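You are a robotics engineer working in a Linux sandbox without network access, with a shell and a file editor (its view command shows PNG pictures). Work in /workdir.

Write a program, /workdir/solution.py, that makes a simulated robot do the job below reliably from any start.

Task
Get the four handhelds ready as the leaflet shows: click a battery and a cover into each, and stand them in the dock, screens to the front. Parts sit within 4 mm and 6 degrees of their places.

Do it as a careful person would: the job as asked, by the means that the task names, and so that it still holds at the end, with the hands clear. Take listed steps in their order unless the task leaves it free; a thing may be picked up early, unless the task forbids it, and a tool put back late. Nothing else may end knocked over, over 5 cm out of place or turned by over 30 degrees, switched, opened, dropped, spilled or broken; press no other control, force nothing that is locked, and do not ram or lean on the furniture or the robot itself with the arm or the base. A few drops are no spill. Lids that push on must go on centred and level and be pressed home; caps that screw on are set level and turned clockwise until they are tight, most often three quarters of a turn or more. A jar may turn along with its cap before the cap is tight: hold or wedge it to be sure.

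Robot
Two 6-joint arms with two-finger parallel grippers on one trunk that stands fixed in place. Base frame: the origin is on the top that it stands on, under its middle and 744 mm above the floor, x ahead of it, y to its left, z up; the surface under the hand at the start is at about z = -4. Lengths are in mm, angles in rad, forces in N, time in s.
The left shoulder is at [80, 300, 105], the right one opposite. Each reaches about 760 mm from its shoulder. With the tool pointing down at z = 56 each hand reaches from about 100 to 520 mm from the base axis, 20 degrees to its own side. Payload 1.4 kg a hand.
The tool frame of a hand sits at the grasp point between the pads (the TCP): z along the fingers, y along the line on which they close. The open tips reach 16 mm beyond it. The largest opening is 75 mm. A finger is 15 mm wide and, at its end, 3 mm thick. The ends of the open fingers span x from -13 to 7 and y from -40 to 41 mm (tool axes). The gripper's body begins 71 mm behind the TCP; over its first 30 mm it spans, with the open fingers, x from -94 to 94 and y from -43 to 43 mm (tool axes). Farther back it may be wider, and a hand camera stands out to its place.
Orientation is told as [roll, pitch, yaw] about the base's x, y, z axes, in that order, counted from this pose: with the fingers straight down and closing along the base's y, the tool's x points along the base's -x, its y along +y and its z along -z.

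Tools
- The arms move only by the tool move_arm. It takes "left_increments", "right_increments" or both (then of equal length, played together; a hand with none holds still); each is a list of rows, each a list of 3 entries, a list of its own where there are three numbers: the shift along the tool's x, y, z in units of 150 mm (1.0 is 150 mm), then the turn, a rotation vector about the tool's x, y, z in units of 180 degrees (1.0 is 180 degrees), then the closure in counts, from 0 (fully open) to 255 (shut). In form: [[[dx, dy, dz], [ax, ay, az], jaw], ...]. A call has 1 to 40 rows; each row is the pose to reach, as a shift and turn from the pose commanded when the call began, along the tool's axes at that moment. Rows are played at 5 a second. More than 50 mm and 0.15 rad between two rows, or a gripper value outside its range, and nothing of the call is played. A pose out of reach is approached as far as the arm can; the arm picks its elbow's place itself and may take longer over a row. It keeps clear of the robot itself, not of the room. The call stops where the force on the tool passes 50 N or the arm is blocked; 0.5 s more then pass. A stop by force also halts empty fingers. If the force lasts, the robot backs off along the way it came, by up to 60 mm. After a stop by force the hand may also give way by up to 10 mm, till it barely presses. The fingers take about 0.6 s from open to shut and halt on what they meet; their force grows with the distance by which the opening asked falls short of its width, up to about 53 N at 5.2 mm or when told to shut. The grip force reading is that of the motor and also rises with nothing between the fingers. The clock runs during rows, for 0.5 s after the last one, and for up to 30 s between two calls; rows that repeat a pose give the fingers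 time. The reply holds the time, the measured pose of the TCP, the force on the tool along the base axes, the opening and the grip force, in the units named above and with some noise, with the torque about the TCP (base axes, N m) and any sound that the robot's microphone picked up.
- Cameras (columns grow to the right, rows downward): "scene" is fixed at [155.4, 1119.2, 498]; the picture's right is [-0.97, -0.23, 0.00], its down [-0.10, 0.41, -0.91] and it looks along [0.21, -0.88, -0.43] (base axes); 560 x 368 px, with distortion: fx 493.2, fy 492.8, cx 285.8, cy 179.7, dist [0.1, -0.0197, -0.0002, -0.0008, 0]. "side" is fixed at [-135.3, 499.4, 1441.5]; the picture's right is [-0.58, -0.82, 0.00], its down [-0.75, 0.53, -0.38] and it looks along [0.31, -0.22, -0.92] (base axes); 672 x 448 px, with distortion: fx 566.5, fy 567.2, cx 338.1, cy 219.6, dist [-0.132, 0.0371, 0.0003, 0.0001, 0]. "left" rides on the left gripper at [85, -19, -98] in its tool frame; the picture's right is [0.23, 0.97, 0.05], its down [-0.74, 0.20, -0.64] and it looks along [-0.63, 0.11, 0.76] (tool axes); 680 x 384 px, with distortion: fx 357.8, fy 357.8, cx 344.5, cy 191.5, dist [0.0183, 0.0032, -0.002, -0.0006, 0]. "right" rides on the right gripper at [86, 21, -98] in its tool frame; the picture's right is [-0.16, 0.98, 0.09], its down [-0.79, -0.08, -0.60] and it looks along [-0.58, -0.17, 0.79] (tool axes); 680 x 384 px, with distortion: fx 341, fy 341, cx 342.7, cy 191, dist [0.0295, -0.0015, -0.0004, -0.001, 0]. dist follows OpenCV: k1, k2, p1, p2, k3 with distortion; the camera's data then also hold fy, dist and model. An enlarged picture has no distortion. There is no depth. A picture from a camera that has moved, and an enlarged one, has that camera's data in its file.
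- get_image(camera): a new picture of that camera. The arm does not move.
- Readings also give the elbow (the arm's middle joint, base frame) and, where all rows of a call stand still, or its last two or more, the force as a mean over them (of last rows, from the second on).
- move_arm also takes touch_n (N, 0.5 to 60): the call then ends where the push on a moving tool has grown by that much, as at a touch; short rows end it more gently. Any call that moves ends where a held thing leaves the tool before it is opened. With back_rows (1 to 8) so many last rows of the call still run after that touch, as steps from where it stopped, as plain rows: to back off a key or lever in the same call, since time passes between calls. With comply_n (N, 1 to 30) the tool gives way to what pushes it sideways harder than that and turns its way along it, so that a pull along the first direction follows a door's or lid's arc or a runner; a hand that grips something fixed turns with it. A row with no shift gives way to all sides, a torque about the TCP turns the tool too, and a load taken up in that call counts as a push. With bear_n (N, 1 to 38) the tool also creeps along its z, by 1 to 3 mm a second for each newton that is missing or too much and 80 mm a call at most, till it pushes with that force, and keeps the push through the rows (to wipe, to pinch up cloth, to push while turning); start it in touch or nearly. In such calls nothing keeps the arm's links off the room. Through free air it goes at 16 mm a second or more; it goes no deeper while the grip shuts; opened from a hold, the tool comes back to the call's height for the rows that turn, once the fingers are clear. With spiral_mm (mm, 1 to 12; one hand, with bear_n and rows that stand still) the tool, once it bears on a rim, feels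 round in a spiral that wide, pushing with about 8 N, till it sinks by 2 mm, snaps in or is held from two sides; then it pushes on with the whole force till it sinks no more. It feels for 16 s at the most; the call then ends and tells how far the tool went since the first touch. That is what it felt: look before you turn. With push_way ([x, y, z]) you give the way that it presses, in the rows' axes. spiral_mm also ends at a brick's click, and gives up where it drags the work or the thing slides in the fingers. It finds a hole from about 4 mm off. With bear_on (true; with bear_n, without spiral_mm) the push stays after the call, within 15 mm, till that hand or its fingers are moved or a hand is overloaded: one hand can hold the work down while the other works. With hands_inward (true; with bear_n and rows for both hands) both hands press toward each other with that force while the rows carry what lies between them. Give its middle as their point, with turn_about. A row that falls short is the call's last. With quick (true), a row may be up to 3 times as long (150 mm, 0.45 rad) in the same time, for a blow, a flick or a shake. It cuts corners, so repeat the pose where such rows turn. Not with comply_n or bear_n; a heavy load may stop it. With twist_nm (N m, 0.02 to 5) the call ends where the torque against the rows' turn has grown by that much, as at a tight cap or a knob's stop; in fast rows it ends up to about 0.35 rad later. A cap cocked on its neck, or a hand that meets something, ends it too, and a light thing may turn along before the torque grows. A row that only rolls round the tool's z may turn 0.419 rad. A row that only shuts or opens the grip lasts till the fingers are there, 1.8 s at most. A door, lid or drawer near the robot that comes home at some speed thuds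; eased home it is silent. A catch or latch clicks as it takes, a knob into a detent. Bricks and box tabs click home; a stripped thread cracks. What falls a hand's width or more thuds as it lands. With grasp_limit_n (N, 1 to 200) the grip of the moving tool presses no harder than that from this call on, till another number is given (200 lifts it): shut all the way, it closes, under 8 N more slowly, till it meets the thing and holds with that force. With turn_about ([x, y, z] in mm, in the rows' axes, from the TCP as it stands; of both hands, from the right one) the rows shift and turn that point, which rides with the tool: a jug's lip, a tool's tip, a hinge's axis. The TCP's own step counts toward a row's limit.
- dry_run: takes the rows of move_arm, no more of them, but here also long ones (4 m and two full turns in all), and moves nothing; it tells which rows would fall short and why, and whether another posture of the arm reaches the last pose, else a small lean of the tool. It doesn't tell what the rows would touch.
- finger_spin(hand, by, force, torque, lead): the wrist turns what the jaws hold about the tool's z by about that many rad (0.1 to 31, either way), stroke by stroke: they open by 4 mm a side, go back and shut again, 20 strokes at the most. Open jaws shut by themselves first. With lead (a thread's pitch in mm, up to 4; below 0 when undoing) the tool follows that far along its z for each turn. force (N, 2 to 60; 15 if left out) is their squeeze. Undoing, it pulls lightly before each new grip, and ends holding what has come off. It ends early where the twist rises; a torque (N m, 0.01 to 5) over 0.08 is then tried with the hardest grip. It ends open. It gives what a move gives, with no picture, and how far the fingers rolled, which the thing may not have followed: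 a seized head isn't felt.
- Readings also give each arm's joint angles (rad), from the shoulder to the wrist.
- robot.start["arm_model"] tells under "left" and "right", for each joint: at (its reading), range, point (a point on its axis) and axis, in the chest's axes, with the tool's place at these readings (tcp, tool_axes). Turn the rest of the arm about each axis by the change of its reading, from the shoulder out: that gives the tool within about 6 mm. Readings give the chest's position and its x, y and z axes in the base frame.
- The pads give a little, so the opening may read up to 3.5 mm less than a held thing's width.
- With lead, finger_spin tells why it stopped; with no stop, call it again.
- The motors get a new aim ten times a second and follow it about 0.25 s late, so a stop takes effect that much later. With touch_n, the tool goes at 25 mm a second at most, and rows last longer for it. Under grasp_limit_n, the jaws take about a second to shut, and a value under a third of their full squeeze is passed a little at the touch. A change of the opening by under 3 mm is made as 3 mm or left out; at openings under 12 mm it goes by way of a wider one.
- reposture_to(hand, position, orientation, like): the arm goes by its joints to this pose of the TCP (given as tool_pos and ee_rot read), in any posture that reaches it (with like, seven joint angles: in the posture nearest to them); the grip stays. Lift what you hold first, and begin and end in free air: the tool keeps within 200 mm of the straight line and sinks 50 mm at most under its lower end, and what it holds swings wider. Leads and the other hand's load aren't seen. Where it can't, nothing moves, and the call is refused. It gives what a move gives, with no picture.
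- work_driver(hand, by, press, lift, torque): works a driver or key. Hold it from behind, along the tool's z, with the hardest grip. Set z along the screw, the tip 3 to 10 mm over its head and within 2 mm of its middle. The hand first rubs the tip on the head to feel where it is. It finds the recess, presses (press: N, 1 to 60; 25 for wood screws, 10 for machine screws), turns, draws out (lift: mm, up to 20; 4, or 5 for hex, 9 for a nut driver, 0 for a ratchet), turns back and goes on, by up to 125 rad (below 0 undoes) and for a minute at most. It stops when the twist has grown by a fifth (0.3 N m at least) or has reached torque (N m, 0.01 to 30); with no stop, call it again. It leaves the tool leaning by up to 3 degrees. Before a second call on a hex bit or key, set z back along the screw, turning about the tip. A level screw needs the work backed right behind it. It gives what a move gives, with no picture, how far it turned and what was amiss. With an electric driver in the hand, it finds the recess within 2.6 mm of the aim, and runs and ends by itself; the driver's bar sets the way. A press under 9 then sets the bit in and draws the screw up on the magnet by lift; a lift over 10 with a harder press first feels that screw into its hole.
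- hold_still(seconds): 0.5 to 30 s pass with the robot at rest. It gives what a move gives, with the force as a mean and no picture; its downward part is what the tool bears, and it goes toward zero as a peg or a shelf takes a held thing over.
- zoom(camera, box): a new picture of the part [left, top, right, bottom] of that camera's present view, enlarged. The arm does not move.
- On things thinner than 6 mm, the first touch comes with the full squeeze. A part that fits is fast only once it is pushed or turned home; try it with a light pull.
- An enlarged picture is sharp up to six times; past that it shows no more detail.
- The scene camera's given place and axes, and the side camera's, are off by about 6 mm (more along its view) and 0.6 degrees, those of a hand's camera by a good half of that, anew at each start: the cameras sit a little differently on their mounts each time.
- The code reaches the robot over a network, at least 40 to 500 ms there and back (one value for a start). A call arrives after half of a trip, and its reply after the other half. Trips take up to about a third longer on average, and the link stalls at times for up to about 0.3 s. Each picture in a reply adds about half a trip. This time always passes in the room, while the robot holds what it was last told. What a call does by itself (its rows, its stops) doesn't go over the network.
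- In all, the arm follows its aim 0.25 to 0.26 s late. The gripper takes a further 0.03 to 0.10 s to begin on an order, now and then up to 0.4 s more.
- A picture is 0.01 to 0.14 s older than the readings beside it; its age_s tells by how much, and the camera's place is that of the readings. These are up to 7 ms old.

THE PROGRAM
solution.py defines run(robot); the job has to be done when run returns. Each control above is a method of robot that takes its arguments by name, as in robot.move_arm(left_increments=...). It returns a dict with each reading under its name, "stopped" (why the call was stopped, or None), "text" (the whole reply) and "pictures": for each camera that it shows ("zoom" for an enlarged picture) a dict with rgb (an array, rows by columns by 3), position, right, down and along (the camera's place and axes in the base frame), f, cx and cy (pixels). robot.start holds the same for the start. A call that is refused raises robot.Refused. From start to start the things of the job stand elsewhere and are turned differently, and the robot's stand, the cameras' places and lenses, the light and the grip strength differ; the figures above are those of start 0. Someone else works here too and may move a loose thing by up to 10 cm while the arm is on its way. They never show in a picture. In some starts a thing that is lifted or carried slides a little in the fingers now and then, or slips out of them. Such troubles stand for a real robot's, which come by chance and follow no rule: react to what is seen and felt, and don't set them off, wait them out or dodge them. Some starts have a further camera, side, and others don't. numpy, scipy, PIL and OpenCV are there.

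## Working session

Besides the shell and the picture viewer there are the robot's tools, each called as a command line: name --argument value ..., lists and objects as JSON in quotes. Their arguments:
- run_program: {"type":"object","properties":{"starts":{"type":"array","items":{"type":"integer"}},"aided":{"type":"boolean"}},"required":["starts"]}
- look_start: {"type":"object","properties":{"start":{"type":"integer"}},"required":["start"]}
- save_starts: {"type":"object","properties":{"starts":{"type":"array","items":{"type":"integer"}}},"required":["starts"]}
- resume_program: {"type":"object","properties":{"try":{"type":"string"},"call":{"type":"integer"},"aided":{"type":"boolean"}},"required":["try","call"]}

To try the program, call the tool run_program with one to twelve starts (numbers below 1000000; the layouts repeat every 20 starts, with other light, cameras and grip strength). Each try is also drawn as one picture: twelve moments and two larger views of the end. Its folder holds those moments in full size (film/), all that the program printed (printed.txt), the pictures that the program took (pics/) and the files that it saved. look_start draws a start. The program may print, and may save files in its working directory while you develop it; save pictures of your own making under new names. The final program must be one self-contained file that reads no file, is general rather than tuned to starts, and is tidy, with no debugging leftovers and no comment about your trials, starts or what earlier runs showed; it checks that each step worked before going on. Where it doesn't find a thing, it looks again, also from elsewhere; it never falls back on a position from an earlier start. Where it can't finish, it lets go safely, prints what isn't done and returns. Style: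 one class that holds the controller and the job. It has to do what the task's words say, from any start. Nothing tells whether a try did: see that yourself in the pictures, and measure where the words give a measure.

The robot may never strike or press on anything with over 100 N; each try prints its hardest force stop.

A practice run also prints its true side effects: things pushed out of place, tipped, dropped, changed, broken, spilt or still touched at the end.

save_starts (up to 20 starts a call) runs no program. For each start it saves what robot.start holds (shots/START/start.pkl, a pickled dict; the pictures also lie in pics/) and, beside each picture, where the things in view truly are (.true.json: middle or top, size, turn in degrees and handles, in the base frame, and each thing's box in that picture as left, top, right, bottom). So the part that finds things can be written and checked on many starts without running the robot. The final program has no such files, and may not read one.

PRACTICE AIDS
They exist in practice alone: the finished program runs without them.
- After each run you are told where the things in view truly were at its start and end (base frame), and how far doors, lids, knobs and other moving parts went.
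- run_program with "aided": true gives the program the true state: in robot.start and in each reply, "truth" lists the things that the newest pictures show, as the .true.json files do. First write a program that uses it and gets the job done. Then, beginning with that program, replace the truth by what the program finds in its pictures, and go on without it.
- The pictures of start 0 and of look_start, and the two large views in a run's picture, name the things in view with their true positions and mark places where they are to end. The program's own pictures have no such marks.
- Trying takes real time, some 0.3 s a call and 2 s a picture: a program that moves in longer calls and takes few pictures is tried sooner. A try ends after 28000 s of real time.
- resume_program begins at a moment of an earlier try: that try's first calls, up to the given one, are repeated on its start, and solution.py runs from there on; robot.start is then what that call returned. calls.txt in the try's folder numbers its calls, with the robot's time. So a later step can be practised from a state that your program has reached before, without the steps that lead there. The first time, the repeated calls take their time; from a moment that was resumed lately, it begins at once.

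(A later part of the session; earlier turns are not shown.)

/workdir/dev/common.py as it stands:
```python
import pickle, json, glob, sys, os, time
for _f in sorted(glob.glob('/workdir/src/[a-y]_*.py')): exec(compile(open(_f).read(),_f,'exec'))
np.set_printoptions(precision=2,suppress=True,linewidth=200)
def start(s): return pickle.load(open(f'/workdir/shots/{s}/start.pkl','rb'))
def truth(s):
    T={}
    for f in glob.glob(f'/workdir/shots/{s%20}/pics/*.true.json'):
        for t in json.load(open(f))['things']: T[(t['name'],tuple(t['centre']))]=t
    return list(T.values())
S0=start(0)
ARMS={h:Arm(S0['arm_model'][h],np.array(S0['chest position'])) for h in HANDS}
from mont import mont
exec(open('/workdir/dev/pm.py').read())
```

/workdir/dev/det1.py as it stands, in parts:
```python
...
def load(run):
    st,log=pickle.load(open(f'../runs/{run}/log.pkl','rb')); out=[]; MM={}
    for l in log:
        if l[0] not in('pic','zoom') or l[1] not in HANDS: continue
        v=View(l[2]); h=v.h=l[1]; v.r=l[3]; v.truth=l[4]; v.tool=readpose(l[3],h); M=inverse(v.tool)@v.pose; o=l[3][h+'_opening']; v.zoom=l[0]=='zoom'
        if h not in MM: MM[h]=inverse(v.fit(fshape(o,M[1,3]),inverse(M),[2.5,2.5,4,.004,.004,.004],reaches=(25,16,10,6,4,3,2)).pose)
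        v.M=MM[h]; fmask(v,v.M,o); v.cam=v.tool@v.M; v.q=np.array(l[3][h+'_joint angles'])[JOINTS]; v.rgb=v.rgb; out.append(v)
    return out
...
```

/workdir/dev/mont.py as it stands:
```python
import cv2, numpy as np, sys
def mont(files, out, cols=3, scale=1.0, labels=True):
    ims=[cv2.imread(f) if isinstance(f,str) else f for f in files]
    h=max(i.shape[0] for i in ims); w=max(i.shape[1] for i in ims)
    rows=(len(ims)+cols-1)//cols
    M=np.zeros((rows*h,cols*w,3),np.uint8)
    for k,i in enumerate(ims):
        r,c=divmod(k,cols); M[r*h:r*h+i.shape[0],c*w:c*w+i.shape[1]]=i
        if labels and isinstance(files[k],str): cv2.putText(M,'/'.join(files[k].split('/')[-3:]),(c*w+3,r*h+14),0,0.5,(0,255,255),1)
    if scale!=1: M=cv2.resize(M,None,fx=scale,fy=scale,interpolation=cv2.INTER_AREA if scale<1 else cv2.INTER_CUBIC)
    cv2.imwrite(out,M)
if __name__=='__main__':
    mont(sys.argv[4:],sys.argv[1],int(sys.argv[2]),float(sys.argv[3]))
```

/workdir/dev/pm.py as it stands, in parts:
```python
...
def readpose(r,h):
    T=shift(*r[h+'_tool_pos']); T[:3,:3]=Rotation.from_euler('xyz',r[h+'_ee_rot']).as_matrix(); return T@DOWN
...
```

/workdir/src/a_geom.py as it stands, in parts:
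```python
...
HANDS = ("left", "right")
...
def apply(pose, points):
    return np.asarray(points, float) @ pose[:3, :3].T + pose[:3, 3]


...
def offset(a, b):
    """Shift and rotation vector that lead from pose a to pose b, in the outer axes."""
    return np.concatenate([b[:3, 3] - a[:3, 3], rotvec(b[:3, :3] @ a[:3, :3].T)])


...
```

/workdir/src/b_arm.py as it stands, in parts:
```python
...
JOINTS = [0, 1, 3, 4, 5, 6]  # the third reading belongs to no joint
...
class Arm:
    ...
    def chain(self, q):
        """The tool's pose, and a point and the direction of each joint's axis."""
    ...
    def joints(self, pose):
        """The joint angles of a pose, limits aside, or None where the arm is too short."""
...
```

```bash
cd /workdir/dev && export OMP_NUM_THREADS=1 OPENBLAS_NUM_THREADS=1 && cat > err1.py <<'E'
from common import *
D=pickle.load(open('ba3.pkl','rb'))
def jac(a,q):
    T,P,A=a.chain(q); return np.r_[np.cross(A,T[:3,3]-P).T,A.T],T,P,A
def grav(a,q):
    J,T,P,A=jac(a,q)
    ms=[(1,1.2,(P[1]+P[2])/2),(2,1.0,(P[2]+P[3])/2),(3,.45,(P[3]+P[4])/2),(4,.4,apply(T,a.wrist+[0,0,20])),(5,.7,apply(T,[-30,0,-90]))]
    return np.array([sum(np.cross(c-P[j],[0,0,-9.81*m])@A[j] for k,m,c in ms if k>=j) for j in range(6)])/1000
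if __name__=='__main__':
  for run,L in D.items():
    for h in HANDS:
        a=ARMS[h]; rows=[];ys=[];JJ=[];G=[]
        for hh,q,tool,true,r in L:
            if hh!=h: continue
            q=a.joints(tool); J,T,P,A=jac(a,q); g=grav(a,q); R=np.kron(np.eye(2),T[:3,:3])
            rows.append(np.c_[J,(J*g)[:,1:],R]); ys.append(offset(tool,true)); JJ.append(J); G.append(g)
        W=np.tile([1,1,1,200,200,200],len(ys)); X=np.concatenate(rows)*W[:,None]; y=np.concatenate(ys)*W
        out=[]
        for name,pr in (('off',[.05]*6+[1e-9]*5+[.5]*3+[.004]*3),('sag',[.05]*6+[.02]*5+[.5]*3+[.004]*3)):
            pr=np.array(pr); x=np.linalg.solve(X.T@X+np.diag(1/pr**2),X.T@y); e=(y-X@x).reshape(-1,6)/W[:6]
            print(run,h,len(ys),name,'rms',np.sqrt((e**2).mean(0))*[1,1,1,57,57,57],'off',np.degrees(x[:6]),'c',np.degrees(x[6:11]) if name=='sag' else '')
        eq=np.degrees([np.linalg.solve(J,k) for J,k in zip(JJ,e)]); print('     joint rms',np.sqrt((eq**2).mean(0)))
E
python err1.py
```

```text
004_start3 left 28 off rms [2.25 1.46 0.84 0.17 0.23 0.13] off [-0.63 -0.18  0.13  0.16 -1.05  3.39] c 
004_start3 left 28 sag rms [2.08 1.46 0.59 0.17 0.23 0.12] off [-0.6  -0.77 -3.02  0.03 -0.99  3.43] c [0.06 0.67 0.34 0.07 0.29]
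     joint rms [0.33 0.55 0.75 0.38 0.2  0.31]
004_start3 right 26 off rms [1.06 1.15 1.59 0.47 0.4  0.15] off [-0.23  0.27 -0.16  0.05 -1.33 -0.6 ] c 
004_start3 right 26 sag rms [0.79 1.16 1.07 0.48 0.37 0.14] off [-0.15 -1.07 -1.12 -0.2  -1.2  -0.5 ] c [0.14 0.27 0.41 0.33 0.45]
     joint rms [0.56 0.4  0.54 0.4  0.55 0.61]
005_start11 left 6 off rms [1.09 2.06 0.56 0.22 0.26 0.13] off [-0.27  0.78 -1.05  1.43 -0.18 -1.63] c 
005_start11 left 6 sag rms [0.83 1.87 0.37 0.2  0.16 0.17] off [-0.25  1.35 -1.68  1.47  0.14 -1.62] c [-0.07  0.13  0.4  -1.77 -0.  ]
     joint rms [0.35 0.18 0.24 0.28 0.22 0.25]
005_start11 right 5 off rms [2.83 4.15 3.94 0.17 0.5  0.17] off [ 0.73  2.6  -2.94  3.62  2.9   2.79] c 
005_start11 right 5 sag rms [1.65 3.64 1.65 0.34 0.55 0.29] off [ 0.96  4.98 -5.63  3.78  3.67  2.97] c [-0.26  0.46 -0.76 -2.89 -0.  ]
     joint rms [1.01 0.81 1.54 1.37 0.44 0.82]
006_start0 left 21 off rms [1.05 0.83 1.23 0.39 0.28 0.15] off [ 1.11 -0.72  1.03 -1.1   2.58  2.73] c 
006_start0 left 21 sag rms [0.75 0.86 0.64 0.38 0.29 0.15] off [ 1.13 -1.55 -0.18 -1.15  2.59  2.75] c [0.1  0.25 0.16 0.25 0.12]
     joint rms [0.44 0.31 0.46 0.38 0.45 0.4 ]
006_start0 right 21 off rms [1.53 1.2  0.85 0.29 0.2  0.16] off [-0.54  0.5  -0.33  0.9  -1.32 -3.83] c 
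006_start0 right 21 sag rms [1.03 1.19 0.48 0.31 0.23 0.16] off [-0.54  0.34 -2.79  0.92 -1.33 -3.84] c [0.01 0.48 0.16 0.24 0.02]
     joint rms [0.21 0.35 0.37 0.26 0.31 0.19]
006_start4 left 21 off rms [0.97 1.08 1.51 0.35 0.31 0.16] off [ 0.46 -0.8   0.97 -1.17 -0.13 -1.24] c 
006_start4 left 21 sag rms [0.72 1.11 0.81 0.34 0.29 0.16] off [ 0.48 -1.82  0.26 -1.24 -0.11 -1.22] c [0.13 0.16 0.21 0.2  0.07]
     joint rms [0.52 0.33 0.46 0.4  0.4  0.51]
006_start4 right 21 off rms [2.1  2.94 3.18 0.42 0.52 0.24] off [ 0.21 -1.97  2.31 -2.71 -1.93 -1.18] c 
006_start4 right 21 sag rms [1.69 3.06 1.66 0.43 0.48 0.24] off [ 0.24 -4.08  1.46 -2.86 -1.87 -1.12] c [0.27 0.22 0.12 0.14 0.19]
     joint rms [1.02 0.64 1.02 0.81 0.53 1.  ]
006_start5 left 21 off rms [1.34 1.49 1.81 0.36 0.29 0.16] off [ 1.27 -1.14  1.22 -1.46  2.45  4.09] c 
006_start5 left 21 sag rms [1.07 1.53 0.99 0.35 0.29 0.16] off [ 1.29 -2.29  0.69 -1.54  2.48  4.12] c [0.15 0.13 0.29 0.21 0.16]
     joint rms [0.63 0.35 0.52 0.48 0.4  0.64]
006_start5 right 19 off rms [1.29 1.82 2.07 0.36 0.32 0.17] off [ 1.15 -1.42  1.52 -1.84  0.88 -0.77] c 
006_start5 right 19 sag rms [1.09 1.83 1.06 0.32 0.3  0.16] off [ 1.17 -2.8   2.52 -2.    0.91 -0.74] c [ 0.17 -0.17  0.49  0.48  0.15]
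     joint rms [0.53 0.41 0.53 0.5  0.37 0.58]
006_start9 left 17 off rms [2.19 3.02 2.82 0.32 0.4  0.16] off [ 0.98 -1.76  1.77 -2.31  0.16 -0.03] c 
006_start9 left 17 sag rms [1.85 3.11 1.62 0.35 0.43 0.15] off [ 1.01 -3.35  1.76 -2.45  0.21  0.02] c [0.19 0.05 0.87 0.32 0.25]
     joint rms [1.   0.74 1.24 0.97 0.31 1.03]
006_start9 right 20 off rms [1.27 1.46 1.72 0.39 0.36 0.16] off [ 0.23 -0.92  1.21 -1.24 -0.32  0.56] c 
006_start9 right 20 sag rms [0.98 1.47 1.03 0.39 0.28 0.16] off [ 0.26 -2.18  0.54 -1.36 -0.3   0.59] c [ 0.16  0.17  0.27 -0.08  0.14]
     joint rms [0.67 0.32 0.4  0.35 0.43 0.67]
006_start14 left 17 off rms [3.87 5.92 4.87 0.51 0.66 0.2 ] off [ 1.6  -3.62  3.78 -5.05 -0.23  2.27] c 
006_start14 left 17 sag rms [3.31 6.1  2.62 0.51 0.69 0.19] off [ 1.65 -6.57  6.08 -5.25 -0.14  2.36] c [ 0.36 -0.37  1.3   0.05  0.31]
     joint rms [1.78 1.17 1.86 1.51 0.41 1.82]
006_start14 right 17 off rms [1.67 2.93 1.62 0.38 0.21 0.11] off [-0.76  1.36 -1.05  1.7  -0.59 -2.57] c 
006_start14 right 17 sag rms [1.48 2.94 1.2  0.39 0.28 0.11] off [-0.77  1.7  -3.82  1.71 -0.61 -2.58] c [-0.05  0.54  0.03  0.08 -0.04]
     joint rms [0.6  0.48 0.75 0.6  0.34 0.58]
006_start19 left 21 off rms [1.25 1.25 1.31 0.41 0.28 0.16] off [ 0.79 -1.06  1.22 -1.35  1.42  1.9 ] c 
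006_start19 left 21 sag rms [0.91 1.28 0.84 0.41 0.3  0.16] off [ 0.81 -1.85  0.43 -1.39  1.43  1.92] c [ 0.1   0.17  0.25 -0.29  0.17]
     joint rms [0.62 0.35 0.43 0.35 0.47 0.58]
006_start19 right 18 off rms [1.44 1.75 2.34 0.43 0.35 0.22] off [ 0.23 -1.54  1.86 -1.96 -0.44  1.52] c 
006_start19 right 18 sag rms [1.16 1.79 1.09 0.41 0.36 0.22] off [ 0.25 -3.08  1.46 -2.05 -0.41  1.56] c [0.2  0.11 0.29 0.35 0.08]
     joint rms [0.67 0.51 0.79 0.58 0.47 0.74]
```

```bash
cd /workdir/dev && export OMP_NUM_THREADS=1 OPENBLAS_NUM_THREADS=1 && cat > err2.py <<'E'
from err1 import *
def skew(p): return np.array([[0,-p[2],p[1]],[p[2],0,-p[0]],[-p[1],p[0],0]])
for run,L in D.items():
    if '005' in run: continue
    for h in HANDS:
        a=ARMS[h]; rows=[];ys=[];JJ=[];G=[]
        for hh,q,tool,true,r in L:
            if hh!=h: continue
            q=a.joints(tool); J,T,P,A=jac(a,q); g=grav(a,q); R=np.kron(np.eye(2),T[:3,:3]); B=np.eye(6); B[:3,3:]=-skew(T[:3,3]-[*a.foot,0])
            rows.append(np.c_[J,(J*g)[:,1:],R,B,J*(q-[0,.6,1.4,1.2,1.57,0])]); ys.append(offset(tool,true)); JJ.append(J); G.append(g)
        W=np.tile([1,1,1,200,200,200],len(ys)); X=np.concatenate(rows)*W[:,None]; y=np.concatenate(ys)*W
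        out=[]; Z=1e-9
        for name,pr in (('tool',[.05]*6+[.005]*5+[10]*3+[.1]*3+[Z]*12),('base',[.05]*6+[.005]*5+[.5]*3+[.004]*3+[20]*3+[.05]*3+[Z]*6),('gain',[.05]*6+[.005]*5+[.5]*3+[.004]*3+[Z]*6+[.05]*6)):
            pr=np.array(pr); x=np.linalg.solve(X.T@X+np.diag(1/pr**2),X.T@y); e=(y-X@x).reshape(-1,6)/W[:6]
            k={'tool':11,'base':17,'gain':23}[name]
            print(run[4:],h[0],name,'rms',np.sqrt((e**2).mean(0))*[1,1,1,57,57,57],'off',np.degrees(x[:6]).round(1),(x[k:k+6]*([1,1,1,57,57,57] if k<23 else 100)).round(1))
E
python err2.py
```

```text
start3 l tool rms [2.12 1.42 0.57 0.16 0.2  0.12] off [-0.6 -0.6 -2.   0.2 -1.   0.8] [ 1.5 -0.3  0.9  0.1 -0.5 -2.9]
start3 l base rms [0.6  0.47 0.48 0.09 0.17 0.11] off [-0.  -0.4 -0.7  0.3 -1.4  4.2] [ 1.3  6.2 -2.3  0.2 -0.4  0. ]
start3 l gain rms [1.3  1.19 0.63 0.17 0.23 0.18] off [-0.9  1.   1.2 -0.  -1.   3.4] [ 0.6  1.4 -2.4 -1.3 -0.8  0.1]
start3 r tool rms [0.83 1.15 1.05 0.48 0.35 0.15] off [-0.2 -0.7 -0.9 -0.4 -1.2 -0.1] [ 1.9 -0.5 -1.5 -0.3 -0.7 -0.4]
start3 r base rms [0.6  0.52 0.45 0.15 0.2  0.12] off [-0.3  0.9 -1.4 -0.  -1.8 -1. ] [-1.3 -0.6 -2.2 -0.1 -1.4 -0.3]
start3 r gain rms [0.78 0.9  1.09 0.47 0.37 0.21] off [-0.3 -0.4 -0.8 -0.2 -1.2 -0.6] [ 0.5  0.9 -0.2 -0.1 -0.2  0.2]
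start0 l tool rms [0.74 0.81 0.58 0.39 0.26 0.15] off [ 1.1 -1.3  0.7 -1.7  2.6  0.6] [ 1.4 -2.2 -3.3  0.1 -0.2 -2. ]
start0 l base rms [0.6  0.44 0.44 0.11 0.18 0.12] off [ 0.3  0.2 -1.  -1.   2.2  2.2] [-0.9 -0.9 -1.3 -0.1 -1.1 -0.3]
start0 l gain rms [0.73 0.77 0.65 0.39 0.28 0.16] off [ 1.  -0.2 -0.7 -1.1  2.6  2.7] [ 0.3  1.9 -0.  -0.7 -0.5  0. ]
start0 r tool rms [1.05 1.2  0.49 0.31 0.21 0.16] off [-0.5  0.4 -2.3  0.8 -1.3 -0.9] [ 0.4 -2.3 -0.7  0.1 -0.2 -3. ]
start0 r base rms [0.54 0.41 0.34 0.17 0.17 0.13] off [-0.2  0.1 -1.6  1.9 -1.6 -3.7] [ 5.6 -0.1 -4.9 -0.1 -0.8 -0.2]
start0 r gain rms [0.87 0.73 0.47 0.3  0.22 0.22] off [-0.3  1.8 -2.2  0.9 -1.3 -3.8] [-0.9  1.7 -0.5 -0.3 -0.3  0.1]
start4 l tool rms [0.72 1.07 0.74 0.35 0.26 0.16] off [ 0.4 -1.6  0.9 -1.8 -0.1 -0.3] [ 1.8  0.3 -2.9 -0.1 -0.2  1. ]
start4 l base rms [0.44 0.42 0.3  0.08 0.16 0.12] off [-0.1  0.3 -0.9 -1.3 -0.7 -1.8] [-2.9 -0.  -0.3  0.1 -1.   0.1]
start4 l gain rms [0.66 0.87 0.82 0.34 0.29 0.2 ] off [ 0.3 -0.9 -0.2 -1.2 -0.1 -1.3] [ 0.6  1.3  0.  -0.6 -0.5  0.1]
start4 r tool rms [1.69 3.05 1.53 0.44 0.42 0.24] off [ 0.2 -3.7  2.7 -3.8 -1.9 -0.2] [ 2.3  0.2 -5.3 -0.  -0.2 -1. ]
start4 r base rms [0.79 0.58 0.54 0.08 0.23 0.15] off [-0.5  0.  -1.5 -2.6 -3.  -2.3] [-10.3  -2.4  -1.5  -0.6  -1.   -0.5]
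start4 r gain rms [1.52 2.12 1.7  0.4  0.47 0.47] off [-0.4 -2.   1.  -2.8 -2.  -1.3] [ 1.9  2.8 -0.3 -0.7 -0.4  0.2]
start5 l tool rms [1.06 1.53 0.93 0.36 0.26 0.15] off [ 1.3 -2.1  1.3 -2.1  2.5  1. ] [ 1.8 -3.  -2.8  0.1 -0.1 -3.1]
start5 l base rms [0.52 0.41 0.31 0.1  0.13 0.11] off [ 0.3  0.2 -1.5 -1.2  2.   3.4] [-4.9 -0.4 -2.   0.  -1.  -0.3]
start5 l gain rms [0.97 1.25 1.02 0.35 0.28 0.25] off [ 1.  -1.  -0.1 -1.5  2.4  4.1] [ 0.8  1.9  0.1 -0.1 -0.6  0.1]
start5 r tool rms [1.08 1.83 1.02 0.34 0.27 0.16] off [ 1.1 -2.6  2.7 -2.4  0.9 -0.2] [ 1.4  0.4 -2.5 -0.1 -0.3 -0.7]
start5 r base rms [0.49 0.49 0.27 0.07 0.12 0.14] off [ 0.1  0.2 -0.3 -2.   0.4 -1.8] [-6.7  1.1  0.1 -0.  -1.   0.1]
start5 r gain rms [0.97 1.58 1.09 0.33 0.3  0.26] off [ 0.9 -1.8  1.2 -1.9  0.9 -0.8] [ 0.8  1.6  0.3 -0.6 -0.7  0. ]
start9 l tool rms [1.92 3.1  1.57 0.34 0.4  0.15] off [ 1.  -3.1  1.5 -3.1  0.2 -0. ] [ 2.3 -0.  -3.2  0.1 -0.1  0. ]
start9 l base rms [0.58 0.54 0.42 0.11 0.17 0.14] off [ 0.   0.3 -1.  -2.1 -0.4 -0.9] [-10.3   1.4  -1.9   0.1  -0.8  -0. ]
start9 l gain rms [1.59 2.11 1.62 0.32 0.44 0.45] off [ 0.4 -1.7  1.4 -2.4  0.1 -0.1] [ 1.9  2.3 -0.3 -0.7 -0.5 -0. ]
start9 r tool rms [0.93 1.49 0.97 0.39 0.25 0.16] off [ 0.2 -2.   1.2 -1.8 -0.3  0.1] [ 1.7  0.9 -2.6 -0.1 -0.1  0.4]
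start9 r base rms [0.58 0.4  0.26 0.11 0.15 0.12] off [-0.2  0.4 -1.  -1.2 -1.  -0. ] [-3.4 -1.  -1.1 -0.1 -1.2 -0.2]
start9 r gain rms [0.86 1.11 1.05 0.38 0.28 0.25] off [-0.  -0.9  0.1 -1.3 -0.3  0.5] [ 0.9  1.8 -0.1 -0.3 -0.1  0. ]
start14 l tool rms [3.33 6.1  2.52 0.49 0.63 0.19] off [ 1.6 -6.1  4.7 -6.6 -0.1  0.5] [ 3.8 -1.8 -6.6  0.6 -0.1 -1.7]
start14 l base rms [0.62 0.53 0.3  0.13 0.14 0.17] off [-0.1 -0.1 -0.4 -5.4 -1.2  0.5] [-20.9   2.2   0.8   0.3  -0.9   0.1]
start14 l gain rms [2.61 4.   2.69 0.44 0.7  0.87] off [ 0.4 -3.6  3.9 -5.1 -0.3  2. ] [ 3.8  4.3 -0.1 -1.2 -0.6  0. ]
start14 r tool rms [1.5  2.94 1.23 0.39 0.27 0.11] off [-0.8  1.8 -3.   1.7 -0.6 -0.6] [ 0.2 -1.1 -0.1  0.1 -0.3 -2.1]
start14 r base rms [0.48 0.5  0.29 0.07 0.13 0.1 ] off [-0.3  0.3 -0.4  2.4 -0.9 -2.4] [10.9  1.9 -3.3 -0.1 -0.9 -0.3]
start14 r gain rms [1.09 1.76 1.22 0.38 0.28 0.42] off [-0.1  1.1 -2.7  1.7 -0.5 -2.4] [-2.  -0.9 -0.1  0.2 -0.  -0.1]
start19 l tool rms [0.94 1.26 0.79 0.41 0.26 0.16] off [ 0.8 -1.7  1.1 -1.9  1.4  0.5] [ 1.8 -1.7 -3.  -0.  -0.1 -1.4]
start19 l base rms [0.61 0.42 0.43 0.13 0.19 0.12] off [ 0.1  0.5 -1.1 -1.1  0.9  1.4] [-2.4  0.2 -2.1 -0.  -1.2 -0.1]
start19 l gain rms [0.83 0.96 0.88 0.41 0.28 0.21] off [ 0.6  0.4 -0.4 -1.3  1.4  1.9] [ 0.8  3.1 -0.1 -0.5  0.1 -0. ]
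start19 r tool rms [1.07 1.73 1.02 0.42 0.31 0.22] off [ 0.2 -2.8  2.6 -2.9 -0.4  0.4] [ 2.   1.8 -4.8  0.1 -0.2  1. ]
start19 r base rms [0.73 0.65 0.35 0.12 0.18 0.19] off [-0.2  0.3 -1.  -2.1 -1.1  0.9] [-5.  -2.  -0.2  0.  -1.4 -0.2]
start19 r gain rms [1.04 1.31 1.09 0.4  0.36 0.33] off [-0.1 -0.9  1.1 -2.  -0.4  1.5] [ 1.   2.7 -0.5 -0.5 -0.7  0. ]
```

```bash
cd /workdir/dev && export OMP_NUM_THREADS=1 OPENBLAS_NUM_THREADS=1 && cat > err3.py <<'E'
from err1 import *
def skew(p): return np.array([[0,-p[2],p[1]],[p[2],0,-p[0]],[-p[1],p[0],0]])
sets=[]
for run,L in D.items():
    if '005' in run: continue
    st,log=pickle.load(open(f'../runs/{run}/log.pkl','rb'))
    for h in HANDS:
        a=ARMS[h]; rows=[];ys=[];sh=[]
        dirs={}; qp=np.array(st[h+'_joint angles'])[JOINTS]; d=np.zeros(6)
        for l in log:
            if l[0]=='move' and l[1]==h:
                q=a.joints(readpose(l[3],h)); d=np.clip(d+(q-qp)/.01,-1,1); qp=q; dirs[l[3]['clock']]=d
        for hh,q,tool,true,r in L:
            if hh!=h or r['clock'] not in dirs: continue
            q=a.joints(tool); J,T,P,A=jac(a,q); g=grav(a,q); R=np.kron(np.eye(2),T[:3,:3]); B=np.eye(6); B[:3,3:]=-skew(T[:3,3]-[*a.foot,0])
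            rows.append(np.c_[J[:,1:],R,B]); sh.append(np.c_[(J*g)[:,1:],J*dirs[r['clock']],R]); ys.append(offset(tool,true))
        W=np.tile([1,1,1,250,250,250],len(ys)); sets.append((run,h,np.concatenate(rows)*W[:,None],np.concatenate(sh)*W[:,None],np.concatenate(ys)*W))
from scipy.linalg import block_diag
Z=1e-9
for name,ps in (('none',[Z]*17),('sag',[.01]*5+[Z]*12),('sag+hyst',[.01]*11+[Z]*6),('all',[.01]*11+[2]*3+[.02]*3)):
    X=np.c_[block_diag(*[s[2] for s in sets]),np.concatenate([s[3] for s in sets])]; y=np.concatenate([s[4] for s in sets])
    pr=np.array(([.01,.01,.05,.05,.05]+[.5]*3+[.004]*3+[20]*3+[.03]*3)*len(sets)+ps)/.5
    x=np.linalg.solve(X.T@X+np.diag(1/pr**2),X.T@y); e=(y-X@x).reshape(-1,6)/W[:6]
    print(name,np.sqrt((e**2).mean(0))*[1,1,1,57,57,57],'sag',np.degrees(x[-17:-12]),'hyst',np.degrees(x[-12:-6]),'tool',x[-6:]*[1,1,1,57,57,57])
    P=x[:-17].reshape(-1,17)*([57.3]*5+[1,1,1,57.3,57.3,57.3]*2)
    print(' mean',P.mean(0)); print(' std ',P.std(0))
print(P.round(1))
E
python err3.py
```

```text
none [0.59 0.44 0.56 0.13 0.14 0.13] sag [ 0.  0.  0. -0.  0.] hyst [-0. -0. -0. -0. -0. -0.] tool [ 0. -0. -0. -0. -0. -0.]
 mean [ 0.52 -0.13 -0.99 -0.64 -0.14  0.9  -0.01 -1.74 -0.   -0.16 -0.01 -3.7   0.33 -3.16 -0.05 -1.   -0.3 ]
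 std  [0.33 0.32 1.88 1.4  2.22 0.2  0.13 0.48 0.08 0.15 0.02 7.31 2.25 1.49 0.29 0.24 0.38]
sag [0.52 0.44 0.42 0.11 0.16 0.13] sag [0.03 0.15 0.15 0.06 0.87] hyst [-0. -0.  0. -0. -0. -0.] tool [ 0. -0. -0. -0. -0. -0.]
 mean [ 0.28 -0.6  -1.25 -0.53 -0.08  0.82 -0.01 -1.32 -0.   -0.13 -0.01 -3.51  0.33 -1.78 -0.05 -1.01 -0.3 ]
 std  [0.33 0.34 1.87 1.4  2.22 0.18 0.16 0.36 0.09 0.14 0.02 7.29 2.11 1.43 0.19 0.25 0.34]
sag+hyst [0.53 0.42 0.41 0.11 0.15 0.12] sag [0.03 0.12 0.02 0.13 0.4 ] hyst [-0.03 -0.04 -0.01 -0.06  0.02 -0.04] tool [ 0. -0. -0. -0. -0. -0.]
 mean [ 0.33 -0.71 -1.06 -0.56 -0.15  0.88 -0.01 -1.29 -0.   -0.12 -0.01 -3.86  0.3  -2.64 -0.05 -1.02 -0.3 ]
 std  [0.33 0.34 1.87 1.4  2.22 0.18 0.19 0.36 0.08 0.15 0.03 7.3  2.04 1.44 0.2  0.25 0.38]
all [0.43 0.44 0.38 0.12 0.14 0.12] sag [ 0.03  0.11 -0.09 -0.05  0.37] hyst [-0.03 -0.04 -0.01 -0.06  0.03 -0.04] tool [ 1.07 -0.68 -3.5  -0.   -0.14 -0.89]
 mean [ 0.39 -0.48 -1.24 -0.57 -0.15  0.   -0.   -0.02 -0.   -0.   -0.   -3.72  0.29 -3.96 -0.05 -1.02 -0.3 ]
 std  [0.33 0.37 1.87 1.4  1.82 0.17 0.18 0.34 0.08 0.14 0.03 7.29 2.05 1.56 0.2  0.25 0.38]
[[ -0.2  -0.6   0.3  -1.4   3.2  -0.1  -0.1  -0.5  -0.   -0.3   0.    1.2   6.   -5.6   0.2  -0.4   0.2]
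 [  1.3  -1.2  -0.1  -1.9  -0.2  -0.   -0.1  -0.3  -0.1  -0.3   0.   -1.5  -0.6  -5.2  -0.2  -1.4  -0.8]
 [  0.4  -0.1  -1.1   2.1   1.3   0.1  -0.1  -0.2   0.1  -0.    0.   -1.   -1.   -3.7  -0.   -1.2  -0.5]
 [  0.3  -1.    1.7  -1.6  -2.8  -0.1  -0.1   0.2  -0.    0.   -0.    5.6  -0.   -6.8  -0.1  -0.8  -0.4]
 [  0.4  -0.2  -1.4  -0.7  -2.8   0.2  -0.    0.3  -0.1  -0.    0.   -2.9  -0.1  -2.4   0.1  -1.    0.2]
 [  0.1  -0.3  -2.9  -3.   -1.4  -0.2   0.3  -0.6   0.1  -0.   -0.1 -10.2  -2.4  -3.4  -0.6  -1.   -1. ]
 [  0.4  -0.7  -1.3   2.    2.4  -0.   -0.    0.2   0.    0.2  -0.   -5.   -0.5  -4.1   0.   -1.   -0.5]
 [  0.4  -0.3  -2.1   0.3  -0.9  -0.4   0.1   0.6  -0.1  -0.1  -0.   -7.    0.9  -1.8  -0.1  -1.    0.1]
 [  0.3  -1.   -2.2  -0.3  -1.9  -0.2  -0.    0.1  -0.1   0.1   0.  -10.4   1.1  -4.8  -0.   -0.8  -0. ]
 [  0.6  -0.3  -1.4  -1.1   0.8   0.2   0.3   0.3   0.1   0.1  -0.   -3.3  -1.2  -3.1  -0.2  -1.2  -0.5]
 [ -0.   -0.3  -5.5  -1.2  -0.5  -0.1  -0.1   0.1   0.1   0.2   0.  -21.1   2.   -2.2   0.3  -0.9   0.3]
 [  0.4  -0.5   2.3  -0.9  -1.6   0.3   0.1   0.1  -0.   -0.1  -0.   10.9   2.   -6.3  -0.1  -0.9  -0.6]
 [  0.5  -0.3  -1.3   0.9   0.5   0.2  -0.4   0.1  -0.1   0.1   0.1  -2.2   0.1  -4.   -0.1  -1.3  -0.2]
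 [  0.7   0.1  -2.4  -1.2   1.7   0.1   0.3  -0.6   0.1  -0.   -0.   -5.3  -2.2  -1.9  -0.1  -1.4  -0.5]]
```

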